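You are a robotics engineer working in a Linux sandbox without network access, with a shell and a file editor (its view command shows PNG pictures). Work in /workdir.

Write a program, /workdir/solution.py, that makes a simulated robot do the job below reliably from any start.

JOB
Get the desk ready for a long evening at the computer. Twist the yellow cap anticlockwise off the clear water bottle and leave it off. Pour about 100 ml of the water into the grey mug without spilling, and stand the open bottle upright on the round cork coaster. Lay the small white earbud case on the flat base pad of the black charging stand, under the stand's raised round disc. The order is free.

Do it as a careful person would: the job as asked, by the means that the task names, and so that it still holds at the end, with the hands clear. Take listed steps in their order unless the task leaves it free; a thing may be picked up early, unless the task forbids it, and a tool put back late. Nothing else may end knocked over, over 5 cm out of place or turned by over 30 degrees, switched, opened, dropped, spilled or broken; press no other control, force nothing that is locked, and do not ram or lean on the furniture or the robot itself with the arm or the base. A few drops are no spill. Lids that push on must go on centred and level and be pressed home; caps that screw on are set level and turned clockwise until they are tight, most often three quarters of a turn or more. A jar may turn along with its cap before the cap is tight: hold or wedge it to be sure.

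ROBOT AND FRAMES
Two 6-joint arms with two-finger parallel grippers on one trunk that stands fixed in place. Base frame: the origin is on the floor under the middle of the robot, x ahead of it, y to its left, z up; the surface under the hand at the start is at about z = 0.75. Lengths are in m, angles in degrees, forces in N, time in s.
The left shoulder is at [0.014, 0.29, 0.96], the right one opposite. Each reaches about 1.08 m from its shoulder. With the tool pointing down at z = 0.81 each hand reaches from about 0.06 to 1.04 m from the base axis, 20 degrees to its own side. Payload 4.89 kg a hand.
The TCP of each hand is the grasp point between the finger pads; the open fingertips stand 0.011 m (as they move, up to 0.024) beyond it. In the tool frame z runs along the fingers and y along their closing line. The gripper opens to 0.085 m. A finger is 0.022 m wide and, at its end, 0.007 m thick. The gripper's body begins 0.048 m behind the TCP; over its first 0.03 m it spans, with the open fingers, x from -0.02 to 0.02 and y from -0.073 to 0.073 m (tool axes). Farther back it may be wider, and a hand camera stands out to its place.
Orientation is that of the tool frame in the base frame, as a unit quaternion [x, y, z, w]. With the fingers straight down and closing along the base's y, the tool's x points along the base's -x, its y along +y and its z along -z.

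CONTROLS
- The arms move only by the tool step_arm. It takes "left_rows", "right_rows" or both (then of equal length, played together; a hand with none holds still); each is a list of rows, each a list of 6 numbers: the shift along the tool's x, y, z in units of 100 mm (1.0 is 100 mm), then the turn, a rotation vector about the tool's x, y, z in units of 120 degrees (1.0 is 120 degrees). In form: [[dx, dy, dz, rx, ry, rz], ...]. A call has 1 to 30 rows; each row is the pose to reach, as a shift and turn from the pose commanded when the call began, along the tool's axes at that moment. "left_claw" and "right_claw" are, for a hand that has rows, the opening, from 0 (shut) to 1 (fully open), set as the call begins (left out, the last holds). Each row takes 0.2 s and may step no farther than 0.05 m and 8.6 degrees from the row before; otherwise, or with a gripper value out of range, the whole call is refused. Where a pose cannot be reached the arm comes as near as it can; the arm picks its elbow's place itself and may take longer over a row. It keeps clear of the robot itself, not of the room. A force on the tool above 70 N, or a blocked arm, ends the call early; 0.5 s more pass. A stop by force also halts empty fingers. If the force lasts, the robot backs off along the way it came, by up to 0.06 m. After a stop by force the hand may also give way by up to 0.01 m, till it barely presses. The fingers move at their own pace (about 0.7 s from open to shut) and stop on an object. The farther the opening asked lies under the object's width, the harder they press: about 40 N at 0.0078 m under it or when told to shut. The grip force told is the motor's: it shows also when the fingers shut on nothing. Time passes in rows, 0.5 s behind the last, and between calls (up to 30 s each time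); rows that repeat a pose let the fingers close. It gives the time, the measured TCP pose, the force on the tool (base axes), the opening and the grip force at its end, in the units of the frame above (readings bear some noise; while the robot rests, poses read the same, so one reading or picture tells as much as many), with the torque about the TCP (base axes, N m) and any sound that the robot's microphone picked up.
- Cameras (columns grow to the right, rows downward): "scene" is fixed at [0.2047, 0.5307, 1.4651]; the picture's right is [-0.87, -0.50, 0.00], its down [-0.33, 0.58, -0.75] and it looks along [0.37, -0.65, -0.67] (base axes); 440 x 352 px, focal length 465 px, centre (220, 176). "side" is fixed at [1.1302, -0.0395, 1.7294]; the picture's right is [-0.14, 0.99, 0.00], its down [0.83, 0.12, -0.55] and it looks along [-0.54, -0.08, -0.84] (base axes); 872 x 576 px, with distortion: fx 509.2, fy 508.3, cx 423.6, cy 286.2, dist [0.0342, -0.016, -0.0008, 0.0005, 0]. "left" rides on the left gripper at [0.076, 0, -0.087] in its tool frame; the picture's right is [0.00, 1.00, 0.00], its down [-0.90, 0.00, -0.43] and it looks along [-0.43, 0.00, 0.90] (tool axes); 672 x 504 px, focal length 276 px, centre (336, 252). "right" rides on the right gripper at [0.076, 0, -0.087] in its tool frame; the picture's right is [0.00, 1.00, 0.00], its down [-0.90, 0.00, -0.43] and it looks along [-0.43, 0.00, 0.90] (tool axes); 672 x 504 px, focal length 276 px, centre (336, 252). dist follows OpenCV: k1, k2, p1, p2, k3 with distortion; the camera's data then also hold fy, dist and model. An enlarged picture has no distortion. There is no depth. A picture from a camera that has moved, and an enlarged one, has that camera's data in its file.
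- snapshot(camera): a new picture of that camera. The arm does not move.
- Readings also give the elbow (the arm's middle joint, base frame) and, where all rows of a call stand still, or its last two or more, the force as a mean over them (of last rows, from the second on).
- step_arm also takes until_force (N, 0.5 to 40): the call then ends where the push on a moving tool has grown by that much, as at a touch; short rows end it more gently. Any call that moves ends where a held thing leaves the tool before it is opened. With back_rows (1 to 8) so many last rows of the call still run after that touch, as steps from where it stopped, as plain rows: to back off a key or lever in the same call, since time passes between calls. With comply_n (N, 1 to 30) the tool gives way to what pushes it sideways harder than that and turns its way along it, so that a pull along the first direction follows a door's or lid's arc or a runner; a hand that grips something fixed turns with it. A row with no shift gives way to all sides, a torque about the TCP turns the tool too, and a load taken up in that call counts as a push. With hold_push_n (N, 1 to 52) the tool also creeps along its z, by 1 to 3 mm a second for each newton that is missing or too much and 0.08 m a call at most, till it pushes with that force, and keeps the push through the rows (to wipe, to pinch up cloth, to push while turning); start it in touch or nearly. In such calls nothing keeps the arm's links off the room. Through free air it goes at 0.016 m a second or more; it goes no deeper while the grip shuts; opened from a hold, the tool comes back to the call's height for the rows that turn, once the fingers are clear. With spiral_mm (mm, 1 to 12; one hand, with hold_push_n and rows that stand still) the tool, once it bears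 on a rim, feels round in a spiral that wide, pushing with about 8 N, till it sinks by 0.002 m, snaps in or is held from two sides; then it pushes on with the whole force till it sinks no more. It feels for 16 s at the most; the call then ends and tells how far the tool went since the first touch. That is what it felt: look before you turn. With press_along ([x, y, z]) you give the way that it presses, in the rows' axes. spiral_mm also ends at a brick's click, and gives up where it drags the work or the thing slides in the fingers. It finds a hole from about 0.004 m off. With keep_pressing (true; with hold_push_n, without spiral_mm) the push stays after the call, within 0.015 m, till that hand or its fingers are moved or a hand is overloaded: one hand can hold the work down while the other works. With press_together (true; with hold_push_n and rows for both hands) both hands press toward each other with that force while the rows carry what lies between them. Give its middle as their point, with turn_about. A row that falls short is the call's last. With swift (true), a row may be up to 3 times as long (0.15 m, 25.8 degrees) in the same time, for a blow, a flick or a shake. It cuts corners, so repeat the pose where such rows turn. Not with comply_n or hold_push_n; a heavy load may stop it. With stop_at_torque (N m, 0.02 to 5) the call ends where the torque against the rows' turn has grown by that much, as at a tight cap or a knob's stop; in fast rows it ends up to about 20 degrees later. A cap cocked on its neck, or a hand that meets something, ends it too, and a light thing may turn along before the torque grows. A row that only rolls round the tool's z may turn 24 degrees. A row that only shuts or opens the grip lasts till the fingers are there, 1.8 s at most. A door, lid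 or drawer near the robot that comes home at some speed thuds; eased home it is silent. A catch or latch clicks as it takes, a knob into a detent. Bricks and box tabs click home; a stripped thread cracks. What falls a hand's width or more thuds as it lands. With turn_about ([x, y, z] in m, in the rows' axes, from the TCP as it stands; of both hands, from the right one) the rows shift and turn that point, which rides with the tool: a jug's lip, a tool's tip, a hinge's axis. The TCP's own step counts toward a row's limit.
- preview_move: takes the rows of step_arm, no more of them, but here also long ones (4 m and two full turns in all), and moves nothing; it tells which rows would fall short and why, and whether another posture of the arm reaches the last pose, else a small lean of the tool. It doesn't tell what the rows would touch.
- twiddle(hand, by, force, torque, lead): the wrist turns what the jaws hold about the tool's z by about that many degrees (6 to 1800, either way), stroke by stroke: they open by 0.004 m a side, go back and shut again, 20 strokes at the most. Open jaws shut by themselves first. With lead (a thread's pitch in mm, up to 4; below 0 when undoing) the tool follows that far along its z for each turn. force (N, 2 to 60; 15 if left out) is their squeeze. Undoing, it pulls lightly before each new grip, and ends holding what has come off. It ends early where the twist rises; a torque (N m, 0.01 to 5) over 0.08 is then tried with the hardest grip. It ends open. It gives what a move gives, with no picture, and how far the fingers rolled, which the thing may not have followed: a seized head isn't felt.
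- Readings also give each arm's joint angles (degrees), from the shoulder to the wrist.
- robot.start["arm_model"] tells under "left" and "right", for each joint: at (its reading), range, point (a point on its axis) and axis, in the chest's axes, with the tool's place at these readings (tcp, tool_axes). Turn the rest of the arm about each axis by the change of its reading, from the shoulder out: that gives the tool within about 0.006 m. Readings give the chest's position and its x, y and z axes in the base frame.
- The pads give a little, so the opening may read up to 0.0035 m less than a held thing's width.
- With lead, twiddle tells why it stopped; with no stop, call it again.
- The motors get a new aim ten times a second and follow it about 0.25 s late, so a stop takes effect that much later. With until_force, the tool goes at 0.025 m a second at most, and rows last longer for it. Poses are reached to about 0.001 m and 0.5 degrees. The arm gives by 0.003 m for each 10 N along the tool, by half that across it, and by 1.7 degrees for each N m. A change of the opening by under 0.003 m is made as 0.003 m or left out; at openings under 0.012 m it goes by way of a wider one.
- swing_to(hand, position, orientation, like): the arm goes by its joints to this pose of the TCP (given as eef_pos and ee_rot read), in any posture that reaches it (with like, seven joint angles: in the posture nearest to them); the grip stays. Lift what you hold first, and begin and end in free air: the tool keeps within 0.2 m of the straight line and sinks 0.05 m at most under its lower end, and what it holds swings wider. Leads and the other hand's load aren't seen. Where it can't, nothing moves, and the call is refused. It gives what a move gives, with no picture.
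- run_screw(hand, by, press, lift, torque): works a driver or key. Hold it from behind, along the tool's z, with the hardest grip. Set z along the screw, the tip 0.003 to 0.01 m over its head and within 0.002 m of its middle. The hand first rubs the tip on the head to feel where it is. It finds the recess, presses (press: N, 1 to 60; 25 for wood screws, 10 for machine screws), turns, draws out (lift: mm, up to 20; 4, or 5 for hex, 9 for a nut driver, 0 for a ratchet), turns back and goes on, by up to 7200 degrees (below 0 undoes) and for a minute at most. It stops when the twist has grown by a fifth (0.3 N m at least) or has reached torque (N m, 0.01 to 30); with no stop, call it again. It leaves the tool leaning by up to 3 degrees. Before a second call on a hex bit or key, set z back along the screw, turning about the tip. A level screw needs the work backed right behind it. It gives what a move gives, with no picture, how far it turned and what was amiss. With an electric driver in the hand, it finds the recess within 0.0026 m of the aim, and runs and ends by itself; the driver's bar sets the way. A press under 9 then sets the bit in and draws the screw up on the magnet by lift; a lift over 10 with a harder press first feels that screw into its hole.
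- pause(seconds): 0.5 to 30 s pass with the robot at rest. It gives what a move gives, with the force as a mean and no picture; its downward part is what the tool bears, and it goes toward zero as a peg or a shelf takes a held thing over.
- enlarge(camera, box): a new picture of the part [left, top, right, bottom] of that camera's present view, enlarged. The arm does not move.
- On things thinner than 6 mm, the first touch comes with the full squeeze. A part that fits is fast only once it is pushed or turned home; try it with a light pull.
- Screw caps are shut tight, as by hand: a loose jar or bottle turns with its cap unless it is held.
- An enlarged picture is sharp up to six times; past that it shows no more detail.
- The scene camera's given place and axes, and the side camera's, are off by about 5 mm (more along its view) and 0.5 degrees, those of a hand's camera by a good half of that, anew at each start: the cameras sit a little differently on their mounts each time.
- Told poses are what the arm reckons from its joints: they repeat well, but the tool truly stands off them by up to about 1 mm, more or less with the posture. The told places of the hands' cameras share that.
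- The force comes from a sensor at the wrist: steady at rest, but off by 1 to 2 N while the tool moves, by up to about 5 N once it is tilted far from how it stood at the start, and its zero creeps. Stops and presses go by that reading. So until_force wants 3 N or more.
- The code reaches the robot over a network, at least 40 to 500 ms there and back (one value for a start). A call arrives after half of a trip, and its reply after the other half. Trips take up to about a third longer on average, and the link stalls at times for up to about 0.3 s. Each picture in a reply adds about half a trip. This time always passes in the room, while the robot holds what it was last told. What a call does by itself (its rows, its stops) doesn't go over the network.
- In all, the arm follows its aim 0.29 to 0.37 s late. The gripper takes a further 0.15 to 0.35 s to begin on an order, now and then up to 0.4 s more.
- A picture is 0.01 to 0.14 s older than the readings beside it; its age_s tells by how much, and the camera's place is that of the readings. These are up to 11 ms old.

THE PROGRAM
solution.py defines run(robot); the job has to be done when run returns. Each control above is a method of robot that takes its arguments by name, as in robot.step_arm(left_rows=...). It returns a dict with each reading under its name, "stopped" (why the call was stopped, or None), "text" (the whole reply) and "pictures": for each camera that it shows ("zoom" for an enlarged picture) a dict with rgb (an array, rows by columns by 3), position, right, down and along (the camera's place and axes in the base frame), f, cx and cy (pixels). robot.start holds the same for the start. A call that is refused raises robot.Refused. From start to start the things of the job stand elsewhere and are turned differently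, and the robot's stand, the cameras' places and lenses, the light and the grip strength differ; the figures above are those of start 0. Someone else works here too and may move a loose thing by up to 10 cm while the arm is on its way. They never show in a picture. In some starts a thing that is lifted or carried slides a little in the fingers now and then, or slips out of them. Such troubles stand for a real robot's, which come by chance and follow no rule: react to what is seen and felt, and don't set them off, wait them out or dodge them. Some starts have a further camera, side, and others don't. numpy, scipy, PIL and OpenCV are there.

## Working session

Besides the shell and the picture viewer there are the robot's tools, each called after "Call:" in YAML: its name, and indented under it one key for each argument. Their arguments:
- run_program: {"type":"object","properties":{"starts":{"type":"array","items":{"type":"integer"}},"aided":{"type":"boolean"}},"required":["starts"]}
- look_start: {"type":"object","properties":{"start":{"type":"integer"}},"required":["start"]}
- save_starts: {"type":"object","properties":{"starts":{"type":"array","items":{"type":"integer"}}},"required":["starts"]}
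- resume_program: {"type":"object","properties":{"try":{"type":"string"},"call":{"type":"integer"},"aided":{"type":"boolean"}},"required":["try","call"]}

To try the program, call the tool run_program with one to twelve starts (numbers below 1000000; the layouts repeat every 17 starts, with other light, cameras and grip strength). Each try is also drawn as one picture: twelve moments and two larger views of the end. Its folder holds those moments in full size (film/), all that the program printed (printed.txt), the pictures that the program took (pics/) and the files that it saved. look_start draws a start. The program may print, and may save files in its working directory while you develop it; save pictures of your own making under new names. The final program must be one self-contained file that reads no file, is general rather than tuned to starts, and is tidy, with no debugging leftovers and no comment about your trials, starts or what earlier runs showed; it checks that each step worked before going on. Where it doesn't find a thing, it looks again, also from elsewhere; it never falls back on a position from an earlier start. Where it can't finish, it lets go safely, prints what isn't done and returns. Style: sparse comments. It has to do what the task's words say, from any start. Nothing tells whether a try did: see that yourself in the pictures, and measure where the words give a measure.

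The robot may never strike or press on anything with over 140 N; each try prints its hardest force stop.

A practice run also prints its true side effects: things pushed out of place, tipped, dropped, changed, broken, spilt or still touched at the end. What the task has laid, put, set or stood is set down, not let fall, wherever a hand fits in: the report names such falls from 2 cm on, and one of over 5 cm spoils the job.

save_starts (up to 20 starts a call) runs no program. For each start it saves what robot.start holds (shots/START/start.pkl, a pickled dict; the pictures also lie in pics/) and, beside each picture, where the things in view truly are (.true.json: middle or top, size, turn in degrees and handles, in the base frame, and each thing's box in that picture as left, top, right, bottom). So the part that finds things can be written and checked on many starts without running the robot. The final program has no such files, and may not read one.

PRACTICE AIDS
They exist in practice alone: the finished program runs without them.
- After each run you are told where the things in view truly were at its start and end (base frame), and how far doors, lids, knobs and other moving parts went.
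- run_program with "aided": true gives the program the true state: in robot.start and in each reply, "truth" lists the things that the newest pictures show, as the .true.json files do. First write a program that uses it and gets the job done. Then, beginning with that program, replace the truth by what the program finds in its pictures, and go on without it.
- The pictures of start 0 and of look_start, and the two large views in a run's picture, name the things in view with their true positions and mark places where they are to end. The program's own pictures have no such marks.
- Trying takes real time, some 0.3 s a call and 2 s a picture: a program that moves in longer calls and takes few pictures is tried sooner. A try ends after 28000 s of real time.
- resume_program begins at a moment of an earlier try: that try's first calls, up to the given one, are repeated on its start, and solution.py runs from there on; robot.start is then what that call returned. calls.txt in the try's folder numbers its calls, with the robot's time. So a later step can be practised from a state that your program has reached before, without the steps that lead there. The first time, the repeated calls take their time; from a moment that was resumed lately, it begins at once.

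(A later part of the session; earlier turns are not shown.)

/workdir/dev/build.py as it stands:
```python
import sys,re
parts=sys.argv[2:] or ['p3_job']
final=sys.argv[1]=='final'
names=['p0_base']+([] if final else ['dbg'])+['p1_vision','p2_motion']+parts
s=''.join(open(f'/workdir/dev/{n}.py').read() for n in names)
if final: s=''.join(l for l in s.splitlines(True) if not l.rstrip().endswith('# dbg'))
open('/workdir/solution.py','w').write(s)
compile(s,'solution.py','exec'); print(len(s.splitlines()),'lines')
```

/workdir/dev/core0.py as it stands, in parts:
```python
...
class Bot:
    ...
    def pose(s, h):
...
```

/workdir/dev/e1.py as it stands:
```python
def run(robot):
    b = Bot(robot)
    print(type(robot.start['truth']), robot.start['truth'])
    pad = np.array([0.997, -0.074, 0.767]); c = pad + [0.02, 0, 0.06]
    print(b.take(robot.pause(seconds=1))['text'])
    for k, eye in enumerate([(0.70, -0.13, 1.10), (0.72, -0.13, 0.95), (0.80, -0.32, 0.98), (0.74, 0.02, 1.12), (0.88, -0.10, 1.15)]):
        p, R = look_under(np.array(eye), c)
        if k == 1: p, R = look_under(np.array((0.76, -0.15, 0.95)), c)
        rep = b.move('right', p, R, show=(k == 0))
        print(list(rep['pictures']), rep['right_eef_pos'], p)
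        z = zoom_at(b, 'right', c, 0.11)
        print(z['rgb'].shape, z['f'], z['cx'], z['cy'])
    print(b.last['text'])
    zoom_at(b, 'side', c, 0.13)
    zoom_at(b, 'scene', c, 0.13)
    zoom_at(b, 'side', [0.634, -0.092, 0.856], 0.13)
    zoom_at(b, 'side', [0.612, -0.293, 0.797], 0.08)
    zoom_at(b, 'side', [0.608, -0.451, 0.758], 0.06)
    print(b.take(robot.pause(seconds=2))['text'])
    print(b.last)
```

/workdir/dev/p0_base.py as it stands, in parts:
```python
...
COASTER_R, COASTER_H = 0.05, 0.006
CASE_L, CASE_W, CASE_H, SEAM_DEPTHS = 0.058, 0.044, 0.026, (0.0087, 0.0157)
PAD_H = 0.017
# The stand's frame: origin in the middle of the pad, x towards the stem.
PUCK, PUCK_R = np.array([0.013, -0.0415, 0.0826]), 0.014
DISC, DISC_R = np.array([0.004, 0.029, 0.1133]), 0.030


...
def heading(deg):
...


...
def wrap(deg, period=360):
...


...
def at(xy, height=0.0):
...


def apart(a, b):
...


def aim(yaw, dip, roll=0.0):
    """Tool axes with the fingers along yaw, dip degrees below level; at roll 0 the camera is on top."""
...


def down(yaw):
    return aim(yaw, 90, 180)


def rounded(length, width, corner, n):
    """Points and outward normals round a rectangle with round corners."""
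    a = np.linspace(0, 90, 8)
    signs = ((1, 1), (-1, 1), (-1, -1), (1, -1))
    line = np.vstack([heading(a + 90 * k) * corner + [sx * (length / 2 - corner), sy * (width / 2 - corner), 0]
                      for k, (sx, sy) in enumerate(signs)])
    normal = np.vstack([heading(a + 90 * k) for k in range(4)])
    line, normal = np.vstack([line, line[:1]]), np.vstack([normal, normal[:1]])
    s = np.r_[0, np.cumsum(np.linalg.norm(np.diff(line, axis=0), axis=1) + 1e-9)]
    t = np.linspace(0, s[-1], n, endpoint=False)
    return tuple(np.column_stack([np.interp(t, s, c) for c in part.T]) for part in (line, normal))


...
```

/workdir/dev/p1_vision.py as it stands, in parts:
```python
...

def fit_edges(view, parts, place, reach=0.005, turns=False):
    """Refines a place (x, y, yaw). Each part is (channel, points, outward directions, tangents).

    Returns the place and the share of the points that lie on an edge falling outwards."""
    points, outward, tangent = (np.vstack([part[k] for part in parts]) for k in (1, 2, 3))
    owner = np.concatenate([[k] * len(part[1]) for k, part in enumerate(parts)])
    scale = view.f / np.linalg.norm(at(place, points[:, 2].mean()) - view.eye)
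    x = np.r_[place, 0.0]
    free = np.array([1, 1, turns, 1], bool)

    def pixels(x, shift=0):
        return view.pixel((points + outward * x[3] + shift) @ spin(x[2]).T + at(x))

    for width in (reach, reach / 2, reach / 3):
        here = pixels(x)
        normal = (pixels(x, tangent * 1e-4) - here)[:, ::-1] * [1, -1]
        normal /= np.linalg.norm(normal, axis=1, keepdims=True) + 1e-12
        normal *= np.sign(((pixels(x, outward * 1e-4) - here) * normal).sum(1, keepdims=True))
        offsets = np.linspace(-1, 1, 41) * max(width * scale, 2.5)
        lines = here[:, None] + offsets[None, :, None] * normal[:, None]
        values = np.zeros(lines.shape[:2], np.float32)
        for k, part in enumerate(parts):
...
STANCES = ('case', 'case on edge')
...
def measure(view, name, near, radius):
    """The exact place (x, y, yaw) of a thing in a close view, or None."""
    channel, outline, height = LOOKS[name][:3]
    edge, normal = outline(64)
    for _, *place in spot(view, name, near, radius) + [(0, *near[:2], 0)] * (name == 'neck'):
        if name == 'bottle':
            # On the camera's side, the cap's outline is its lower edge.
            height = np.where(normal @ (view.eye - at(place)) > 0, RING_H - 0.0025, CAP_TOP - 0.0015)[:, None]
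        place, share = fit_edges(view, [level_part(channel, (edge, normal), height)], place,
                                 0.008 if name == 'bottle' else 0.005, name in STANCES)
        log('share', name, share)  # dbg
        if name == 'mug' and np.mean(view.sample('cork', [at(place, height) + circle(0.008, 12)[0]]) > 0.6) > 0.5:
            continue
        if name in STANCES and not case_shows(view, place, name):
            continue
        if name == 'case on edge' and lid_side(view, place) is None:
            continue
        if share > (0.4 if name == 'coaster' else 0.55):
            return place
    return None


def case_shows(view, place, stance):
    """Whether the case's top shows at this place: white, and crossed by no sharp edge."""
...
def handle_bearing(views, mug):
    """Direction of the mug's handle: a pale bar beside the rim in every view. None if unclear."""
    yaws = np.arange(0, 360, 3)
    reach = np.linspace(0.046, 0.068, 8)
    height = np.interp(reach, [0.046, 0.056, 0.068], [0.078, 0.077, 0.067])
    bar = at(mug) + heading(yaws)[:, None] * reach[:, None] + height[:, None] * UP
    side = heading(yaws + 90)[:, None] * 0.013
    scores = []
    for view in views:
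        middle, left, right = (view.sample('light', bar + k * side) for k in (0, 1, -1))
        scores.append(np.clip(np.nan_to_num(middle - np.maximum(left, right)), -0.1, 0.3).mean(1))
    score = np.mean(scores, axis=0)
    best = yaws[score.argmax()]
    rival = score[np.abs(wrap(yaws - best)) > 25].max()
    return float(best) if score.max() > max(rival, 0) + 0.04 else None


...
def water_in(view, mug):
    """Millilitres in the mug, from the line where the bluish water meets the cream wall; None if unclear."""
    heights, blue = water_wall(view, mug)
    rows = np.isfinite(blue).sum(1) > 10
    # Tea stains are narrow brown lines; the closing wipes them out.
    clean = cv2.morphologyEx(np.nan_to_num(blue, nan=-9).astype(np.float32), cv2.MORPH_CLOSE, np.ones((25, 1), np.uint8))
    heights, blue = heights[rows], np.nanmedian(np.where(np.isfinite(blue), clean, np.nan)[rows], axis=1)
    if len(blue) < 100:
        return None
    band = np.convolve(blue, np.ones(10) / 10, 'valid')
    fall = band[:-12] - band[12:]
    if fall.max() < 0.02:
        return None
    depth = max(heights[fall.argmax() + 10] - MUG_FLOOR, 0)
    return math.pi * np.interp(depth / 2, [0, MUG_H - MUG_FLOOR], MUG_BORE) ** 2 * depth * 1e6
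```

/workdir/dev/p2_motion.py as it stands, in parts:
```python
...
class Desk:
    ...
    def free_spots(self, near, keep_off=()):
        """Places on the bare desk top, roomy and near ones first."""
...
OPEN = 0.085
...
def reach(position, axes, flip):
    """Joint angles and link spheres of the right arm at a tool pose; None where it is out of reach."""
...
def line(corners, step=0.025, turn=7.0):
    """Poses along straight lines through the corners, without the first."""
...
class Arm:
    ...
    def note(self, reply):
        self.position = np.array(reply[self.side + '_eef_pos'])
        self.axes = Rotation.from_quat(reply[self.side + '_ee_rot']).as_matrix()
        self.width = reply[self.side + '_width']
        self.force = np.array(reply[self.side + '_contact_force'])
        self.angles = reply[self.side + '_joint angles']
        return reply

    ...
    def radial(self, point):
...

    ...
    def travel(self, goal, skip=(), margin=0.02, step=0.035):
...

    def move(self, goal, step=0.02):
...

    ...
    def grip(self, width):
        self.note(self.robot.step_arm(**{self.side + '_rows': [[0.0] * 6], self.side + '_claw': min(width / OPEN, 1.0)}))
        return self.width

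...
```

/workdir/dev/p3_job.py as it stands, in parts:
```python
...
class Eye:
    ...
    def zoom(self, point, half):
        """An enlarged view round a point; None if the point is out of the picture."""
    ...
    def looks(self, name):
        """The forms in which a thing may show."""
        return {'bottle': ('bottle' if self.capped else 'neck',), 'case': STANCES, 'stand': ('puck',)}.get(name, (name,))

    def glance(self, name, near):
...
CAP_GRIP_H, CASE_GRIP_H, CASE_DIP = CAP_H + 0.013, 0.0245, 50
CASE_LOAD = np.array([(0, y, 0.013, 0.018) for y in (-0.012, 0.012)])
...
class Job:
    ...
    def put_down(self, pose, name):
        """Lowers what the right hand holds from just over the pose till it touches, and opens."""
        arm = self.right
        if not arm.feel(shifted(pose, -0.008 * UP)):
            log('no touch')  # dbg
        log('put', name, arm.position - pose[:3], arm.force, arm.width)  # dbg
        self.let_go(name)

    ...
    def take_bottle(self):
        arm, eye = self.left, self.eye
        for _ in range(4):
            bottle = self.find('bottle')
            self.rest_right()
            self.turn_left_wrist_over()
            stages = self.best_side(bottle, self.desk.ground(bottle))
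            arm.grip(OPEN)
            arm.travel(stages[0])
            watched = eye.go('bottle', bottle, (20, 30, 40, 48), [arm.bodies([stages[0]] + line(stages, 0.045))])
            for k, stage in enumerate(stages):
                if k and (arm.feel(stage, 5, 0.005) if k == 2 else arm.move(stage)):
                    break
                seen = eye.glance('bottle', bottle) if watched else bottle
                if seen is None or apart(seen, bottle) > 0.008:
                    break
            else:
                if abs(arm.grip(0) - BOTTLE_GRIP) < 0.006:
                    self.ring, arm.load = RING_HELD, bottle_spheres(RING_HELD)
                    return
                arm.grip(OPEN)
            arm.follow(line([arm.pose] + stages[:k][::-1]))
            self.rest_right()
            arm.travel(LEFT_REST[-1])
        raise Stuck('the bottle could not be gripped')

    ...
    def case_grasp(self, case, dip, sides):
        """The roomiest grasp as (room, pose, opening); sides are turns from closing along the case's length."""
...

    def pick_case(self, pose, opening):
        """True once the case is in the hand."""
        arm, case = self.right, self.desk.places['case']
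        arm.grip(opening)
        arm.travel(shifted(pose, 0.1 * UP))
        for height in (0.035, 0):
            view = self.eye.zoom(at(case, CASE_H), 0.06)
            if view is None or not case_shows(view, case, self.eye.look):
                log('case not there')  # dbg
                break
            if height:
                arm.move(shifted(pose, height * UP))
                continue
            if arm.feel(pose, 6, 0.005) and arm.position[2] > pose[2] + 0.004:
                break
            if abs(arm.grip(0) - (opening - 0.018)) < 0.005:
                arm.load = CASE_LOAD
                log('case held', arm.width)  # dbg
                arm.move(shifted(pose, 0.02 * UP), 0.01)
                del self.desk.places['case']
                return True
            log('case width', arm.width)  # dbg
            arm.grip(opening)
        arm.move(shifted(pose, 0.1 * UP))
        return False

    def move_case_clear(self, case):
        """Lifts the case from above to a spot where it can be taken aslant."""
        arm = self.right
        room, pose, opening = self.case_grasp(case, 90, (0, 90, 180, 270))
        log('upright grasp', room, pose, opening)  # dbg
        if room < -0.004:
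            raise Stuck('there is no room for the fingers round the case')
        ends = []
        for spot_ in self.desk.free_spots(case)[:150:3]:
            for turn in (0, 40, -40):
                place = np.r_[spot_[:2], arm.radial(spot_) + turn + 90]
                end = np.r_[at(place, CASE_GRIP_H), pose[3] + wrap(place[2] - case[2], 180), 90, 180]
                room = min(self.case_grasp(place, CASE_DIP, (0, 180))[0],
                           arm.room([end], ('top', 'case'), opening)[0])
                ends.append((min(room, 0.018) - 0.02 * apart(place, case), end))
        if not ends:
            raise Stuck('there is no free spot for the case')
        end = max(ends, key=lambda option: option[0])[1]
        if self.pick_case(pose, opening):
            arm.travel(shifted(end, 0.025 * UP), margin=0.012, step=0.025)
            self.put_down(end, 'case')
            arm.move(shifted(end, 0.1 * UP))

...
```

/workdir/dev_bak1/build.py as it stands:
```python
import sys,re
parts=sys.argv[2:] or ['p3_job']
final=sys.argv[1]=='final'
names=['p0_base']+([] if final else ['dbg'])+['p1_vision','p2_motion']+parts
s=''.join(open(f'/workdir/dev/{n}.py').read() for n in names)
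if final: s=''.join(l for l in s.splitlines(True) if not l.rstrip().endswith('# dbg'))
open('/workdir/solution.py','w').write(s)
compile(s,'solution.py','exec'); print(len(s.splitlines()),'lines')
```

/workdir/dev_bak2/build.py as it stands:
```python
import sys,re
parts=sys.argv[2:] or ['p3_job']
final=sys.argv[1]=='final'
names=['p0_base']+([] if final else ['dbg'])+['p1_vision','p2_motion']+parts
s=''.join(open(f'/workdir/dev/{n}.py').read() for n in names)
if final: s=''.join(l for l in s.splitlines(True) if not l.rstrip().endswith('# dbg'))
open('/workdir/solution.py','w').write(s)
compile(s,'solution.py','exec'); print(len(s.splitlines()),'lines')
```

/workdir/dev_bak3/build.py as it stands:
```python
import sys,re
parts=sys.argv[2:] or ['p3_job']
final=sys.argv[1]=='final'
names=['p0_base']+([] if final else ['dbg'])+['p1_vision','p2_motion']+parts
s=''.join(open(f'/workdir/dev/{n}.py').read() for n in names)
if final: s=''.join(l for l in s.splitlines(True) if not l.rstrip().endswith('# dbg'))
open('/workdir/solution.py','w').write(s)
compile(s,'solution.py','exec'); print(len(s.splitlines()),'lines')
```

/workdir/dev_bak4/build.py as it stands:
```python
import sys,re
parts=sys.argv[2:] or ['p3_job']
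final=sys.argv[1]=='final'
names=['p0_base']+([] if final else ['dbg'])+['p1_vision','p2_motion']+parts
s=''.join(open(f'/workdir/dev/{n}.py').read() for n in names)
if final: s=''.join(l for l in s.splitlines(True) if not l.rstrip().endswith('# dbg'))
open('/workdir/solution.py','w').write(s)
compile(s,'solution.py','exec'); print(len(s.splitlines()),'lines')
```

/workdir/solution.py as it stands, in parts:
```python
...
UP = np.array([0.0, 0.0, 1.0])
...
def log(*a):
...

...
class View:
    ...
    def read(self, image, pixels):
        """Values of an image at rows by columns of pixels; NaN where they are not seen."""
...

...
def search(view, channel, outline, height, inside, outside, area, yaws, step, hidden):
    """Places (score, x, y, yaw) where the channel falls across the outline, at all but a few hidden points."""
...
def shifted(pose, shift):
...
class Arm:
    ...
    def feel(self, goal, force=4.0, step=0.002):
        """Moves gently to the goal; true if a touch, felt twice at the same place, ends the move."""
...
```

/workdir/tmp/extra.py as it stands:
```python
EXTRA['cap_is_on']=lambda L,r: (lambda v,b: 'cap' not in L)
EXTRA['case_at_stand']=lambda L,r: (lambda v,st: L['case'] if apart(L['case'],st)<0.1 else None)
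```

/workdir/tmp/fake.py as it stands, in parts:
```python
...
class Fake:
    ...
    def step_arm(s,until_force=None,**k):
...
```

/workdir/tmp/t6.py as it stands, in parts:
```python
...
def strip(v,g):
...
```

```bash
cd /workdir && python3 tmp/t6.py 1 023_start89 023_start90 023_start91 023_start92 023_start93 023_start95 023_start96 023_start97 023_start98 023_start99 2>&1 | tail -3; cat tmp/fake.py | head -80; python3 -c "import pyflakes" 2>&1; python3 -c "import pycodestyle" 2>&1
```

```text
                     ~~~~~~~^^^^^^^^^^^^^^^^^^^
  File "<string>", line 338, in measure
NameError: name 'log' is not defined
import sys,os,json,glob,pickle,time,collections
sys.path.insert(0,'/workdir/tmp'); os.chdir('/workdir/tmp')
src=open('/workdir/solution.py').read()
G={}; exec(src,G); globals().update({k:v for k,v in G.items() if not k.startswith('__')})
def layout(n):
    T={}
    for s in (n,n+17):
      for f in glob.glob(f'/workdir/shots/{s}/pics/*.true.json'):
        d=json.load(open(f)); d=d['things'] if isinstance(d,dict) else d
        for t in d: T[t['name']+('_top' if 'top' in t else '')]=t
    m=T['mug']
    return dict(bottle=np.r_[T['water bottle']['centre'][:2],0],mug=np.r_[(np.array(m['centre'])-0.019*heading(m['yaw']))[:2],0],handle=m['yaw'],coaster=np.r_[T['coaster_top']['top'][:2],0],case=np.r_[T['earbud case']['centre'][:2],wrap(T['earbud case']['yaw'],180)],stand=np.r_[T['charging stand base pad_top']['top'][:2],11])
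if not os.path.exists('clutter.pkl'):
    import t2
    V,tr,T=t2.getrun('/workdir/runs/009_start34'); d=Desk(); c,fr=clutter_map(V); d.set_clutter(c)
    for n in ('bottle','mug','coaster','case'): d.places[n]=tr[n]; d.claim(n)
    pickle.dump((d.clutter,fr),open('clutter.pkl','wb'))
C0,F0=pickle.load(open('clutter.pkl','rb'))
def clutter_for(L):
    dx,dy=L['stand'][0]-0.947,L['stand'][1]+0.074
    M=np.float32([[1,0,dy/MAP_STEP],[0,1,dx/MAP_STEP]])
    return cv2.warpAffine(C0.astype(np.uint8),M,C0.shape[::-1],flags=cv2.INTER_NEAREST)>0,F0+dx
def randomlayout(rng):
    L=layout(int(rng.integers(17))); c,fr=clutter_for(L); D=cv2.distanceTransform((~c).astype(np.uint8),cv2.DIST_L2,5)*MAP_STEP
    R=dict(bottle=.035,mug=.05,coaster=.052,case=.038)
    while True:
        N=dict(L); N['handle']=rng.uniform(-180,180)
        for n in R:
            a=rng.uniform(0,360); N[n]=L[n]+rng.uniform(0,0.1)*heading(a)
        N['case'][2]=rng.uniform(-90,90)
        H=at(N['mug'])+0.06*heading(N['handle'])
        if all(on_map(D,N[n][0],N[n][1])>R[n]+0.004 and N[n][0]>fr+R[n]-0.012 for n in R) and all(apart(N[a],N[b])>R[a]+R[b]+0.012 for a in R for b in R if a<b) and all(apart(H,N[n])>R[n]+0.028 for n in R if n!='mug') and apart(N['case'],N['stand'])>0.12: return N
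class Refused(Exception): pass
class Fake:
    Refused=Refused
    def __init__(s,L,n=0):
        s.L=L; st=pickle.load(open(f'/workdir/shots/{n}/start.pkl','rb')); s.s={k:v for k,v in st.items() if k!='pictures'}; s.start=dict(st); s.held={}; s.t=0; s.ml=0; s.v=380; s.job=None; s.carry=collections.defaultdict(float)
    def rep(s,**k):
        for side,arm in (('left',s.job.left),('right',s.job.right)):
            p=np.array(s.s[side+'_eef_pos']); R=Rotation.from_quat(s.s[side+'_ee_rot']).as_matrix()
            r=reach(p*arm.mirror,R*np.outer(arm.mirror,arm.mirror),s.flip if side=='left' else 1)
            if r is not None: q=r[0].tolist(); s.s[side+'_joint angles']=q[:2]+[0]+q[2:]
        return dict(s.s,**dict(dict(stopped=None,text=''),**k))
    flip=1
    def step_arm(s,until_force=None,**k):
        side='left' if 'left_rows' in k else 'right'; rows=np.array(k[side+'_rows']); assert len(rows)<=30
        d=np.diff(np.vstack([np.zeros(6),rows]),axis=0); assert np.linalg.norm(d[:,:3],axis=1).max()<=0.5,'long row'
        Rs=Rotation.from_rotvec(np.vstack([np.zeros(3),rows[:,3:]])*120,degrees=True); assert np.degrees((Rs[:-1].inv()*Rs[1:]).magnitude()).max()<=8.6,'fast turn'
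        s.t+=0.2*len(rows)+0.8
        p=np.array(s.s[side+'_eef_pos']); R=Rotation.from_quat(s.s[side+'_ee_rot'])
        if side in s.held: s.carry[s.held[side][0]]=max(s.carry[s.held[side][0]],(p+R.apply(rows[:,:3]/10))[:,2].max())
        p=p+R.apply(rows[-1,:3]/10); R=R*Rs[-1]; stopped=None
        if side in s.held and until_force:
            n=s.held[side][0]; z={'case':.7745+0.017*(apart(p,s.L['stand'])<0.03),'cap':.776,'bottle':.84+.006*(apart(p,s.L['coaster'])<0.03)}[n]
            if p[2]<z-0.001: p[2]=z; stopped='the force on the tool changed'
        s.s[side+'_eef_pos']=p.tolist(); s.s[side+'_ee_rot']=R.as_quat().tolist(); M=R.as_matrix()
        if side+'_claw' in k:
            w=k[side+'_claw']*0.085
            if w==0 and side not in s.held:
                n='bottle' if side=='left' else 'case'
                if apart(p,s.L[n])<0.01: s.held[side]=(n,s.L[n][2]-bearing(M[:,1]),0.061 if side=='left' else (0.056 if abs(wrap(s.L[n][2]-bearing(M[:,1]),180))<45 else 0.043))
            if side in s.held:
                if w>s.held[side][2]:
                    n,a,_=s.held.pop(side); s.L[n]=np.r_[p[:2],wrap(a+bearing(M[:,1]),180)]
                else: w=s.held[side][2]
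            s.s[side+'_width']=w
        if side=='left' and side in s.held:
            s.L['bottle']=np.r_[p[:2],0]
            h=np.interp(np.degrees(np.arccos(np.clip(M[2,0],-1,1))),HOLDS_TILT,HOLDS_ML)
            if h<s.v: s.ml+=s.v-h; s.v=h
        return s.rep(stopped=stopped)
    def pause(s,seconds): s.t+=seconds; return s.rep()
    def swing_to(s,hand,position,orientation,like): s.s[hand+'_eef_pos']=position; s.s[hand+'_ee_rot']=orientation; s.flip=-1; return s.rep()
    def twiddle(s,**k):
        s.held['right']=('cap',0,0.031); s.s['right_width']=0.031
        s.s['right_ee_rot']=(Rotation.from_quat(s.s['right_ee_rot'])*Rotation.from_rotvec([0,0,-170],degrees=True)).as_quat().tolist()
        return s.rep(text='it has come off')
    def snapshot(s,camera): return {'pictures':{camera:None}}
    def enlarge(s,camera,box): return {'pictures':{'zoom':None}}
def play(L,n=0,verbose=False):
Traceback (most recent call last):
  File "<string>", line 1, in <module>
    import pyflakes
ModuleNotFoundError: No module named 'pyflakes'
Traceback (most recent call last):
  File "<string>", line 1, in <module>
    import pycodestyle
ModuleNotFoundError: No module named 'pycodestyle'
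```

View /workdir/tmp/a.png

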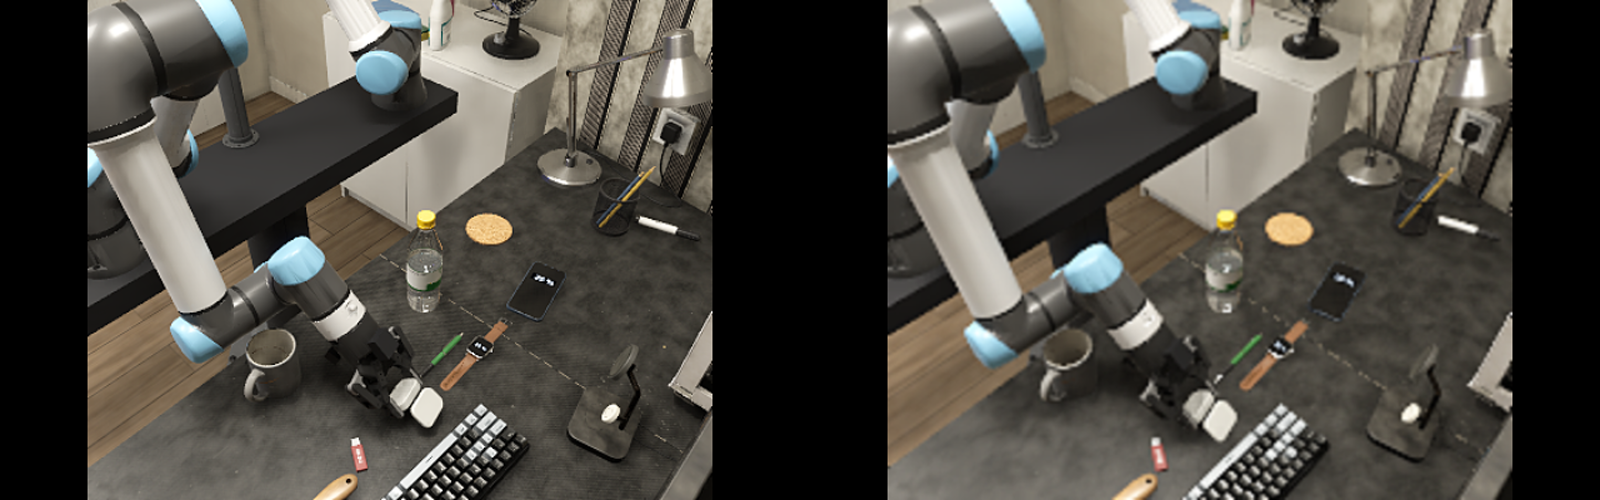

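```bash
cd /workdir && head -12 tmp/t2.py; sed -n 80,140p tmp/fake.py
```

```text
import sys; sys.path.insert(0,'/workdir/tmp')
from u import load, mont, glob, json
import time,pickle
exec(open('/workdir/dev/p0_base.py').read()+open('/workdir/dev/p1_vision.py').read())
np.set_printoptions(suppress=True,precision=1,linewidth=200)
def getrun(R):
    import os
    T=json.load(open(R+'/truth.json'))
    pics=[load(f) for f in sorted(glob.glob(R+'/pics/*_right.png'))]
    c=R+'/cal.pkl'
    if not os.path.exists(c): pickle.dump((calibrate(pics),desk_tint(pics)),open(c,'wb'))
    m,tint=pickle.load(open(c,'rb'))
def play(L,n=0,verbose=False):
    L={k:np.copy(v) for k,v in L.items()}; r=Fake(L,n); out=[]; lines=[]
    G['log']=lambda *a: lines.append(' '.join(str(x) for x in a))
    G['print']=lambda *a: out.append(' '.join(map(str,a)))
    G['View']=lambda *a: type('V',(),{'eye':np.zeros(3)})(); G['calibrate']=lambda p: 0; G['desk_tint']=lambda p: 0
    G['clutter_map']=lambda v: clutter_for(L)
    key=lambda n: {'puck':'stand','neck':'bottle','case on edge':'case'}.get(n,n)
    G['candidates']=lambda v,n: [np.r_[L[key(n)],1]]
    G['spot']=lambda v,n,near=None,*a,**k: [np.r_[1,L[key(n)]]]
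    G['measure']=lambda v,n,near,radius=0.15,*a,**k: L[key(n)].copy() if n!='case on edge' and key(n) in L and apart(L[key(n)],near)<radius else None
    G['case_shows']=lambda *a: True; cnt=iter(range(999)); G['lid_is_down']=lambda *a: None if os.environ.get('SAG') and next(cnt)==1 else False; G['ring_in_hand']=lambda *a: RING_HELD+SLID; G['lid_side']=lambda *a: None; G['measure_stand']=lambda *a: L['stand'].copy(); G['water_in']=lambda *a: r.ml; G['handle_bearing']=lambda *a: float(L['handle'])
    for k,v in EXTRA.items(): G[k]=v(L,r)
    class J(Job):
        def __init__(s,robot): super().__init__(robot); robot.job=s
    G['Job']=J
    t=time.time(); G['run'](r)
    if verbose: print('\n'.join(l for l in lines if not l.startswith(('glance','water','weight','stopped'))))
    ok=apart(L['case'],L['stand'])<0.008 and apart(L['bottle'],L['coaster'])<0.005 and 90<r.ml<110
    return ok,f"{'ok ' if ok else 'BAD'} sim {r.t:.0f}s cpu {time.time()-t:.0f}s regrasp {sum('upright' in l for l in lines)} carry { {k:round(float(v)-0.75,2) for k,v in r.carry.items()} } {(out,[l for l in lines if l.startswith('trouble')]) if not ok or any(l.startswith('trouble') for l in lines) else ''}"
EXTRA={}
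SLID=np.array(eval(os.environ.get('SLID','0,0,0')))
if os.path.exists('extra.py'): exec(open('extra.py').read())
if __name__=='__main__':
    a=sys.argv[1]
    if a=='all':
        for n in range(int(sys.argv[2]),17,2): print(n,play(layout(n),n)[1],flush=True)
    elif a=='rand':
        bad=0
        for k in range(int(sys.argv[2]),int(sys.argv[3])):
            L=randomlayout(np.random.default_rng(k)); ok,t=play(L,k%17); bad+=not ok
            if not ok: print(k,t,{n:np.round(v,3).tolist() for n,v in L.items()},flush=True)
        print('bad',bad)
    elif a=='r': k=int(sys.argv[2]); print(play(randomlayout(np.random.default_rng(k)),k%17,True)[1])
    else: print(play(layout(int(a)),int(a),True)[1])
```

```bash
cd /workdir && sed -i "s#^exec(open('/workdir/dev/p0_base.py')#log=lambda *a: None\nexec(open('/workdir/dev/p0_base.py')#" tmp/t2.py && python3 tmp/t6.py 1 023_start89 023_start90 023_start91 023_start92 023_start93 023_start95 023_start96 023_start97 023_start98 023_start99 2>&1 | tail -3; ls -la tmp/a.png
```

```text
-rw-r--r-- 1 agent agent 1626678 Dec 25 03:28 tmp/a.png
```

View /workdir/tmp/a.png

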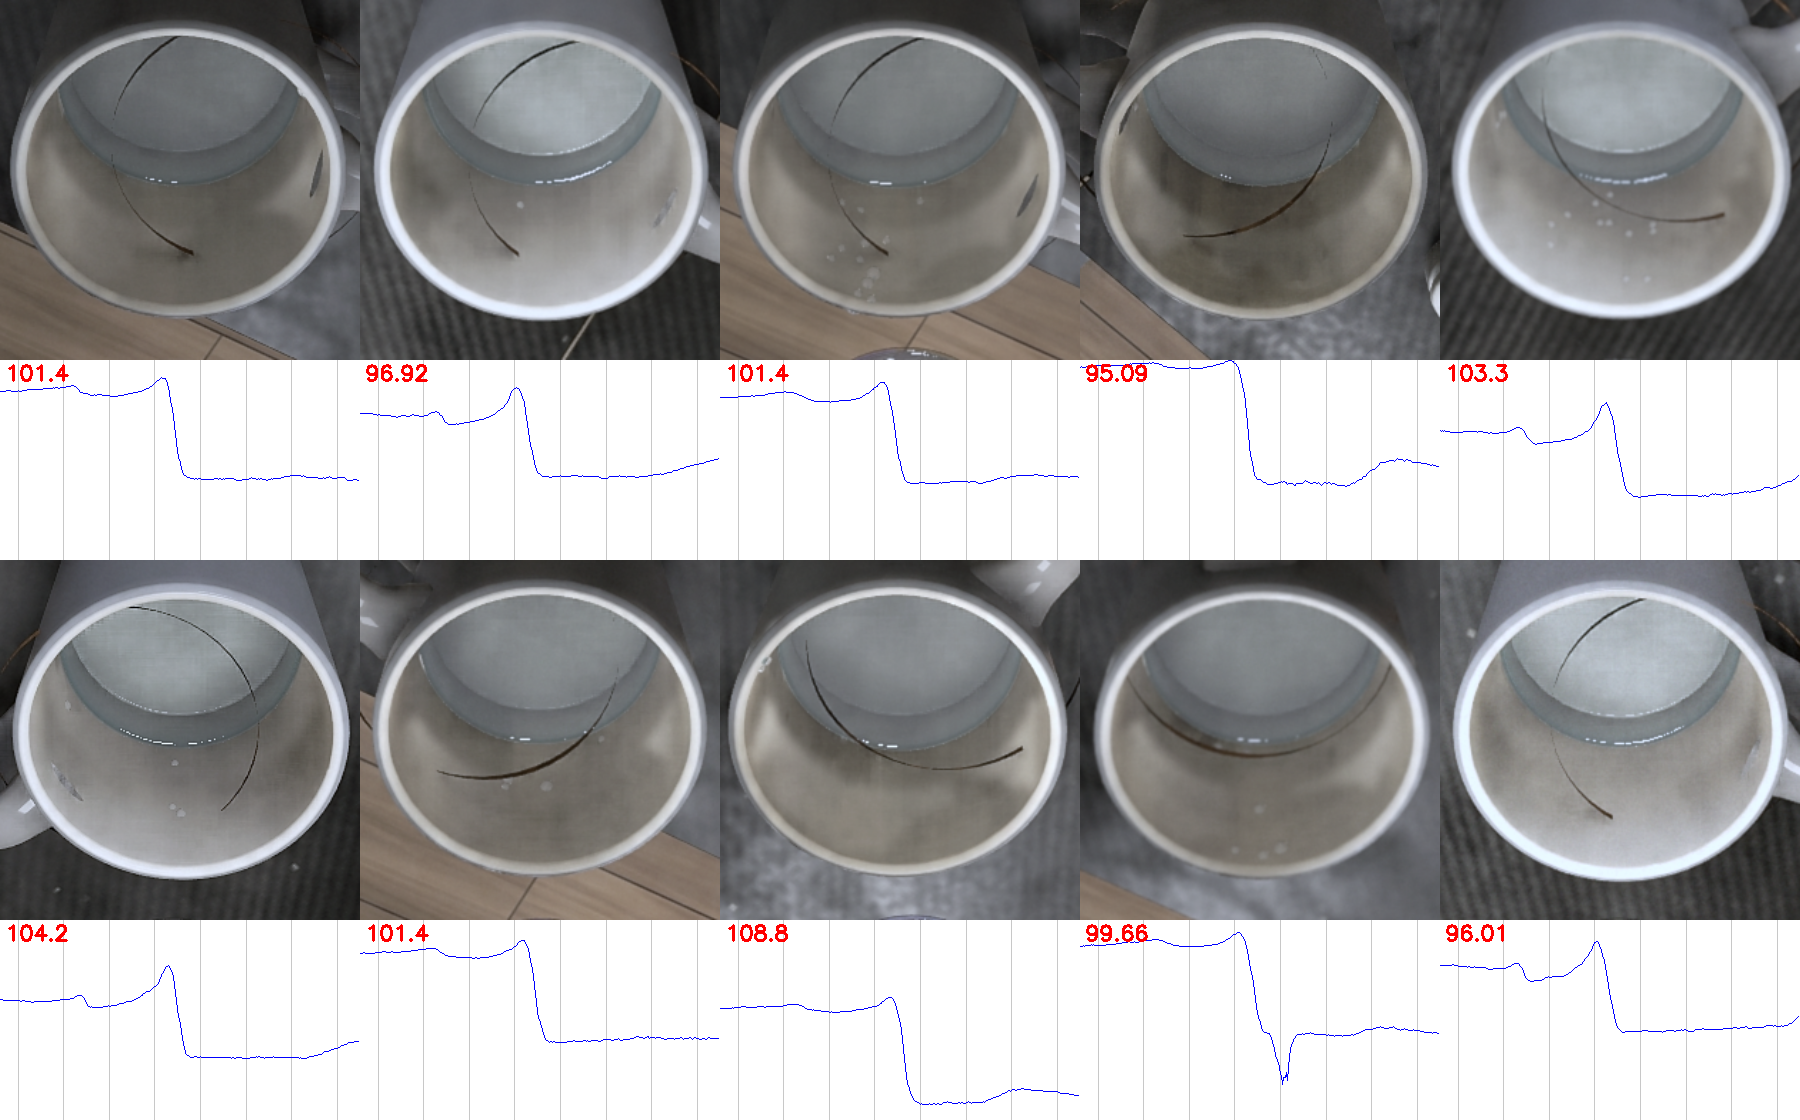

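```bash
cd /workdir && cp -r dev dev_bak5 && cat > tmp/lint.py <<'E'
import ast,re,sys,builtins,collections
s=open('/workdir/solution.py').read(); t=ast.parse(s)
for i,l in enumerate(s.splitlines(),1):
    if len(l)>120: print('long',i,len(l),l.strip()[:70])
    if l.rstrip()!=l: print('trailing',i)
    if re.search(r'\blog\(|dbg',l) and 'np.log' not in l: print('dbg',i,l)
loads=collections.Counter(n.id for n in ast.walk(t) if isinstance(n,ast.Name) and isinstance(n.ctx,ast.Load))
attrs=collections.Counter(n.attr for n in ast.walk(t) if isinstance(n,ast.Attribute) and isinstance(n.ctx,ast.Load))
top=set()
for n in t.body:
    if isinstance(n,(ast.FunctionDef,ast.ClassDef)): top.add(n.name)
    elif isinstance(n,ast.Assign): top|={m.id for x in n.targets for m in ast.walk(x) if isinstance(m,ast.Name)}
    elif isinstance(n,(ast.Import,ast.ImportFrom)): top|={a.asname or a.name for a in n.names}
print('unused top',[n for n in top if not loads[n]])
for c in t.body:
    if isinstance(c,ast.ClassDef):
        print(c.name,'unused',[f.name for f in c.body if isinstance(f,ast.FunctionDef) and not attrs[f.name] and not f.name.startswith('__')],
          {n.attr for n in ast.walk(c) if isinstance(n,ast.Attribute) and isinstance(n.ctx,ast.Store) and not attrs[n.attr]})
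for f in ast.walk(t):
    if isinstance(f,ast.FunctionDef):
        st={n.id for n in ast.walk(f) if isinstance(n,ast.Name) and isinstance(n.ctx,ast.Store)}|{a.arg for n in ast.walk(f) if isinstance(n,ast.arguments) for a in n.args+[x for x in (n.vararg,n.kwarg) if x]}|{n.name for n in ast.walk(f) if isinstance(n,(ast.FunctionDef,ast.ExceptHandler)) and n is not f and n.name}
        ld={n.id for n in ast.walk(f) if isinstance(n,ast.Name) and isinstance(n.ctx,ast.Load)}
        un=st-ld-{'_','self'}
        if un: print(f.name,'unused locals',un)
        sh=st&top
        if sh: print(f.name,'shadows',sh)
        ud=ld-st-top-set(dir(builtins))
        if ud and f.col_offset<=4 and f in t.body+[x for c in t.body if isinstance(c,ast.ClassDef) for x in c.body]: print(f.name,'undefined',ud)
E
python3 - <<'E'
import re
p='/workdir/dev/p3_job.py'; s=open(p).read()
s=s.replace("""        if not arm.feel(shifted(pose, -0.008 * UP)):
            log('no touch')  # dbg
""","""        arm.feel(shifted(pose, -0.008 * UP))
""")
open(p,'w').write(s)
E
python3 dev/build.py final && python3 tmp/lint.py
```

```text
1500 lines
long 526 121 clean = cv2.morphologyEx(np.nan_to_num(blue, nan=-9).astype(np.float32
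long 796 121 self.note(self.robot.step_arm(**{self.side + '_rows': [[0.0] * 6], sel
long 891 121 return {'bottle': ('bottle' if self.capped else 'neck',), 'case': STAN
unused top ['DISC_R', 'run', 'DISC', 'down']
Stuck unused [] set()
View unused [] set()
Desk unused [] set()
Arm unused [] {'force'}
Eye unused [] set()
Job unused [] set()
rounded shadows {'line'}
fit_edges shadows {'reach'}
handle_bearing shadows {'reach'}
```

```bash
cd /workdir && python3 - <<'E'
def edit(name, *pairs):
    p=f'/workdir/dev/{name}.py'; s=open(p).read()
    for a,b in pairs:
        assert s.count(a)==1,(a,s.count(a))
        s=s.replace(a,b)
    open(p,'w').write(s)
edit('p0_base',
("DISC, DISC_R = np.array([0.004, 0.029, 0.1133]), 0.030\n",""),
("# The stand's frame: origin in the middle of the pad, x towards the stem.","# The stand's white watch charger, from the middle of the pad, with x towards the stem."),
("""def down(yaw):
    return aim(yaw, 90, 180)


""",""),
("""    line = np.vstack([heading(a + 90 * k) * corner""","""    edge = np.vstack([heading(a + 90 * k) * corner"""),
("    line, normal = np.vstack([line, line[:1]])","    edge, normal = np.vstack([edge, edge[:1]])"),
("np.diff(line, axis=0)","np.diff(edge, axis=0)"),
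("for part in (line, normal))","for part in (edge, normal))"),
("CASE_L, CASE_W, CASE_H, SEAM_DEPTHS = 0.058, 0.044, 0.026, (0.0087, 0.0157)\n","CASE_L, CASE_W, CASE_H, SEAM_DEPTHS = 0.058, 0.044, 0.026, (0.0087, 0.0157)\n"),
)
edit('p1_vision',
("def fit_edges(view, parts, place, reach=0.005, turns=False):","def fit_edges(view, parts, place, span=0.005, turns=False):"),
("for width in (reach, reach / 2, reach / 3):","for width in (span, span / 2, span / 3):"),
("""    reach = np.linspace(0.046, 0.068, 8)
    height = np.interp(reach, [0.046, 0.056, 0.068], [0.078, 0.077, 0.067])
    bar = at(mug) + heading(yaws)[:, None] * reach[:, None] + height[:, None] * UP
""","""    radii = np.linspace(0.046, 0.068, 8)
    height = np.interp(radii, [0.046, 0.056, 0.068], [0.078, 0.077, 0.067])
    bar = at(mug) + heading(yaws)[:, None] * radii[:, None] + height[:, None] * UP
"""),
("""    clean = cv2.morphologyEx(np.nan_to_num(blue, nan=-9).astype(np.float32), cv2.MORPH_CLOSE, np.ones((25, 1), np.uint8))
""","""    filled = np.nan_to_num(blue, nan=-9).astype(np.float32)
    clean = cv2.morphologyEx(filled, cv2.MORPH_CLOSE, np.ones((25, 1), np.uint8))
"""),
("""        log('share', name, share)  # dbg
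""",""),
)
edit('p2_motion',
("""        self.force = np.array(reply[self.side + '_contact_force'])
""","""        self.force = np.array(reply[self.side + '_contact_force'])  # dbg
"""),
("""        self.note(self.robot.step_arm(**{self.side + '_rows': [[0.0] * 6], self.side + '_claw': min(width / OPEN, 1.0)}))
""","""        order = {self.side + '_rows': [[0.0] * 6], self.side + '_claw': min(width / OPEN, 1.0)}
        self.note(self.robot.step_arm(**order))
"""),
)
edit('p3_job',
("""        return {'bottle': ('bottle' if self.capped else 'neck',), 'case': STANCES, 'stand': ('puck',)}.get(name, (name,))
""","""        forms = {'bottle': ('bottle' if self.capped else 'neck',), 'case': STANCES, 'stand': ('puck',)}
        return forms.get(name, (name,))
"""),
("""                if k and (arm.feel(stage, 5, 0.005) if k == 2 else arm.move(stage)):
                    break
""","""                if k == 1:
                    arm.move(stage)
                elif k == 2 and arm.feel(stage, 5, 0.005):
                    break
"""),
('''    def pick_case(self, pose, opening):
        """True once the case is in the hand."""
        arm, case = self.right, self.desk.places['case']
        arm.grip(opening)
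        arm.travel(shifted(pose, 0.1 * UP))
        for height in (0.035, 0):
            view = self.eye.zoom(at(case, CASE_H), 0.06)
            if view is None or not case_shows(view, case, self.eye.look):
                log('case not there')  # dbg
                break
            if height:
                arm.move(shifted(pose, height * UP))
                continue
            if arm.feel(pose, 6, 0.005) and arm.position[2] > pose[2] + 0.004:
                break
            if abs(arm.grip(0) - (opening - 0.018)) < 0.005:
                arm.load = CASE_LOAD
                log('case held', arm.width)  # dbg
                arm.move(shifted(pose, 0.02 * UP), 0.01)
                del self.desk.places['case']
                return True
            log('case width', arm.width)  # dbg
            arm.grip(opening)
        arm.move(shifted(pose, 0.1 * UP))
        return False
''','''    def case_still_there(self):
        case = self.desk.places['case']
        view = self.eye.zoom(at(case, CASE_H), 0.06)
        return view is not None and case_shows(view, case, self.eye.look)

    def pick_case(self, pose, opening):
        """True once the case is in the hand."""
        arm = self.right
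        arm.grip(opening)
        arm.travel(shifted(pose, 0.1 * UP))
        if self.case_still_there():
            arm.move(shifted(pose, 0.035 * UP))
            if self.case_still_there() and (not arm.feel(pose, 6, 0.005) or arm.position[2] < pose[2] + 0.004):
                if abs(arm.grip(0) - (opening - 0.018)) < 0.005:
                    arm.load = CASE_LOAD
                    log('case held', arm.width)  # dbg
                    arm.move(shifted(pose, 0.02 * UP), 0.01)
                    del self.desk.places['case']
                    return True
                log('case width', arm.width)  # dbg
                arm.grip(opening)
        log('case not picked')  # dbg
        arm.move(shifted(pose, 0.1 * UP))
        return False
'''),
("""        for spot_ in self.desk.free_spots(case)[:150:3]:
            for turn in (0, 40, -40):
                place = np.r_[spot_[:2], arm.radial(spot_) + turn + 90]
                end = np.r_[at(place, CASE_GRIP_H), pose[3] + wrap(place[2] - case[2], 180), 90, 180]
                room = min(self.case_grasp(place, CASE_DIP, (0, 180))[0],
                           arm.room([end], ('top', 'case'), opening)[0])
                ends.append((min(room, 0.018) - 0.02 * apart(place, case), end))
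""","""        for point, turn in product(self.desk.free_spots(case)[:150:3], (0, 40, -40)):
            place = np.r_[point[:2], arm.radial(point) + turn + 90]
            end = np.r_[at(place, CASE_GRIP_H), pose[3] + wrap(place[2] - case[2], 180), 90, 180]
            room = min(self.case_grasp(place, CASE_DIP, (0, 180))[0], arm.room([end], ('top', 'case'), opening)[0])
            ends.append((min(room, 0.018) - 0.02 * apart(place, case), end))
"""),
)
E
grep -n "down(" dev/e*.py tmp/*.py | grep -v "put_down\|is_down\|case_down" | head -5
python3 dev/build.py final && python3 tmp/lint.py && (python3 tmp/fake.py all 0 & python3 tmp/fake.py all 1; wait)
```

```text
1496 lines
unused top ['run']
Stuck unused [] set()
View unused [] set()
Desk unused [] set()
Arm unused [] set()
Eye unused [] set()
Job unused [] set()
0 ok  sim 227s cpu 1s regrasp 0 carry {'cap': 0.25, 'bottle': 0.14, 'case': 0.08} 
2 ok  sim 232s cpu 2s regrasp 0 carry {'cap': 0.25, 'bottle': 0.14, 'case': 0.08} 
1 ok  sim 252s cpu 3s regrasp 0 carry {'cap': 0.25, 'bottle': 0.14, 'case': 0.08} 
4 ok  sim 233s cpu 1s regrasp 0 carry {'cap': 0.25, 'bottle': 0.14, 'case': 0.08} 
3 ok  sim 250s cpu 3s regrasp 0 carry {'cap': 0.25, 'bottle': 0.14, 'case': 0.08} 
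6 ok  sim 238s cpu 2s regrasp 0 carry {'cap': 0.25, 'bottle': 0.14, 'case': 0.08} 
8 ok  sim 219s cpu 1s regrasp 0 carry {'cap': 0.25, 'bottle': 0.14, 'case': 0.08} 
5 ok  sim 245s cpu 3s regrasp 0 carry {'cap': 0.25, 'bottle': 0.18, 'case': 0.1} 
10 ok  sim 231s cpu 2s regrasp 0 carry {'cap': 0.25, 'bottle': 0.18, 'case': 0.08} 
7 ok  sim 225s cpu 2s regrasp 0 carry {'cap': 0.25, 'bottle': 0.17, 'case': 0.08} 
12 ok  sim 232s cpu 2s regrasp 0 carry {'cap': 0.25, 'bottle': 0.14, 'case': 0.08} 
9 ok  sim 213s cpu 1s regrasp 0 carry {'cap': 0.25, 'bottle': 0.18, 'case': 0.08} 
14 ok  sim 222s cpu 1s regrasp 0 carry {'cap': 0.25, 'bottle': 0.18, 'case': 0.08} 
16 ok  sim 254s cpu 2s regrasp 0 carry {'cap': 0.25, 'bottle': 0.14, 'case': 0.08} 
11 ok  sim 261s cpu 3s regrasp 0 carry {'cap': 0.25, 'bottle': 0.14, 'case': 0.08} 
13 ok  sim 261s cpu 2s regrasp 0 carry {'cap': 0.25, 'bottle': 0.14, 'case': 0.08} 
15 ok  sim 218s cpu 3s regrasp 0 carry {'cap': 0.25, 'bottle': 0.18, 'case': 0.08} 
```

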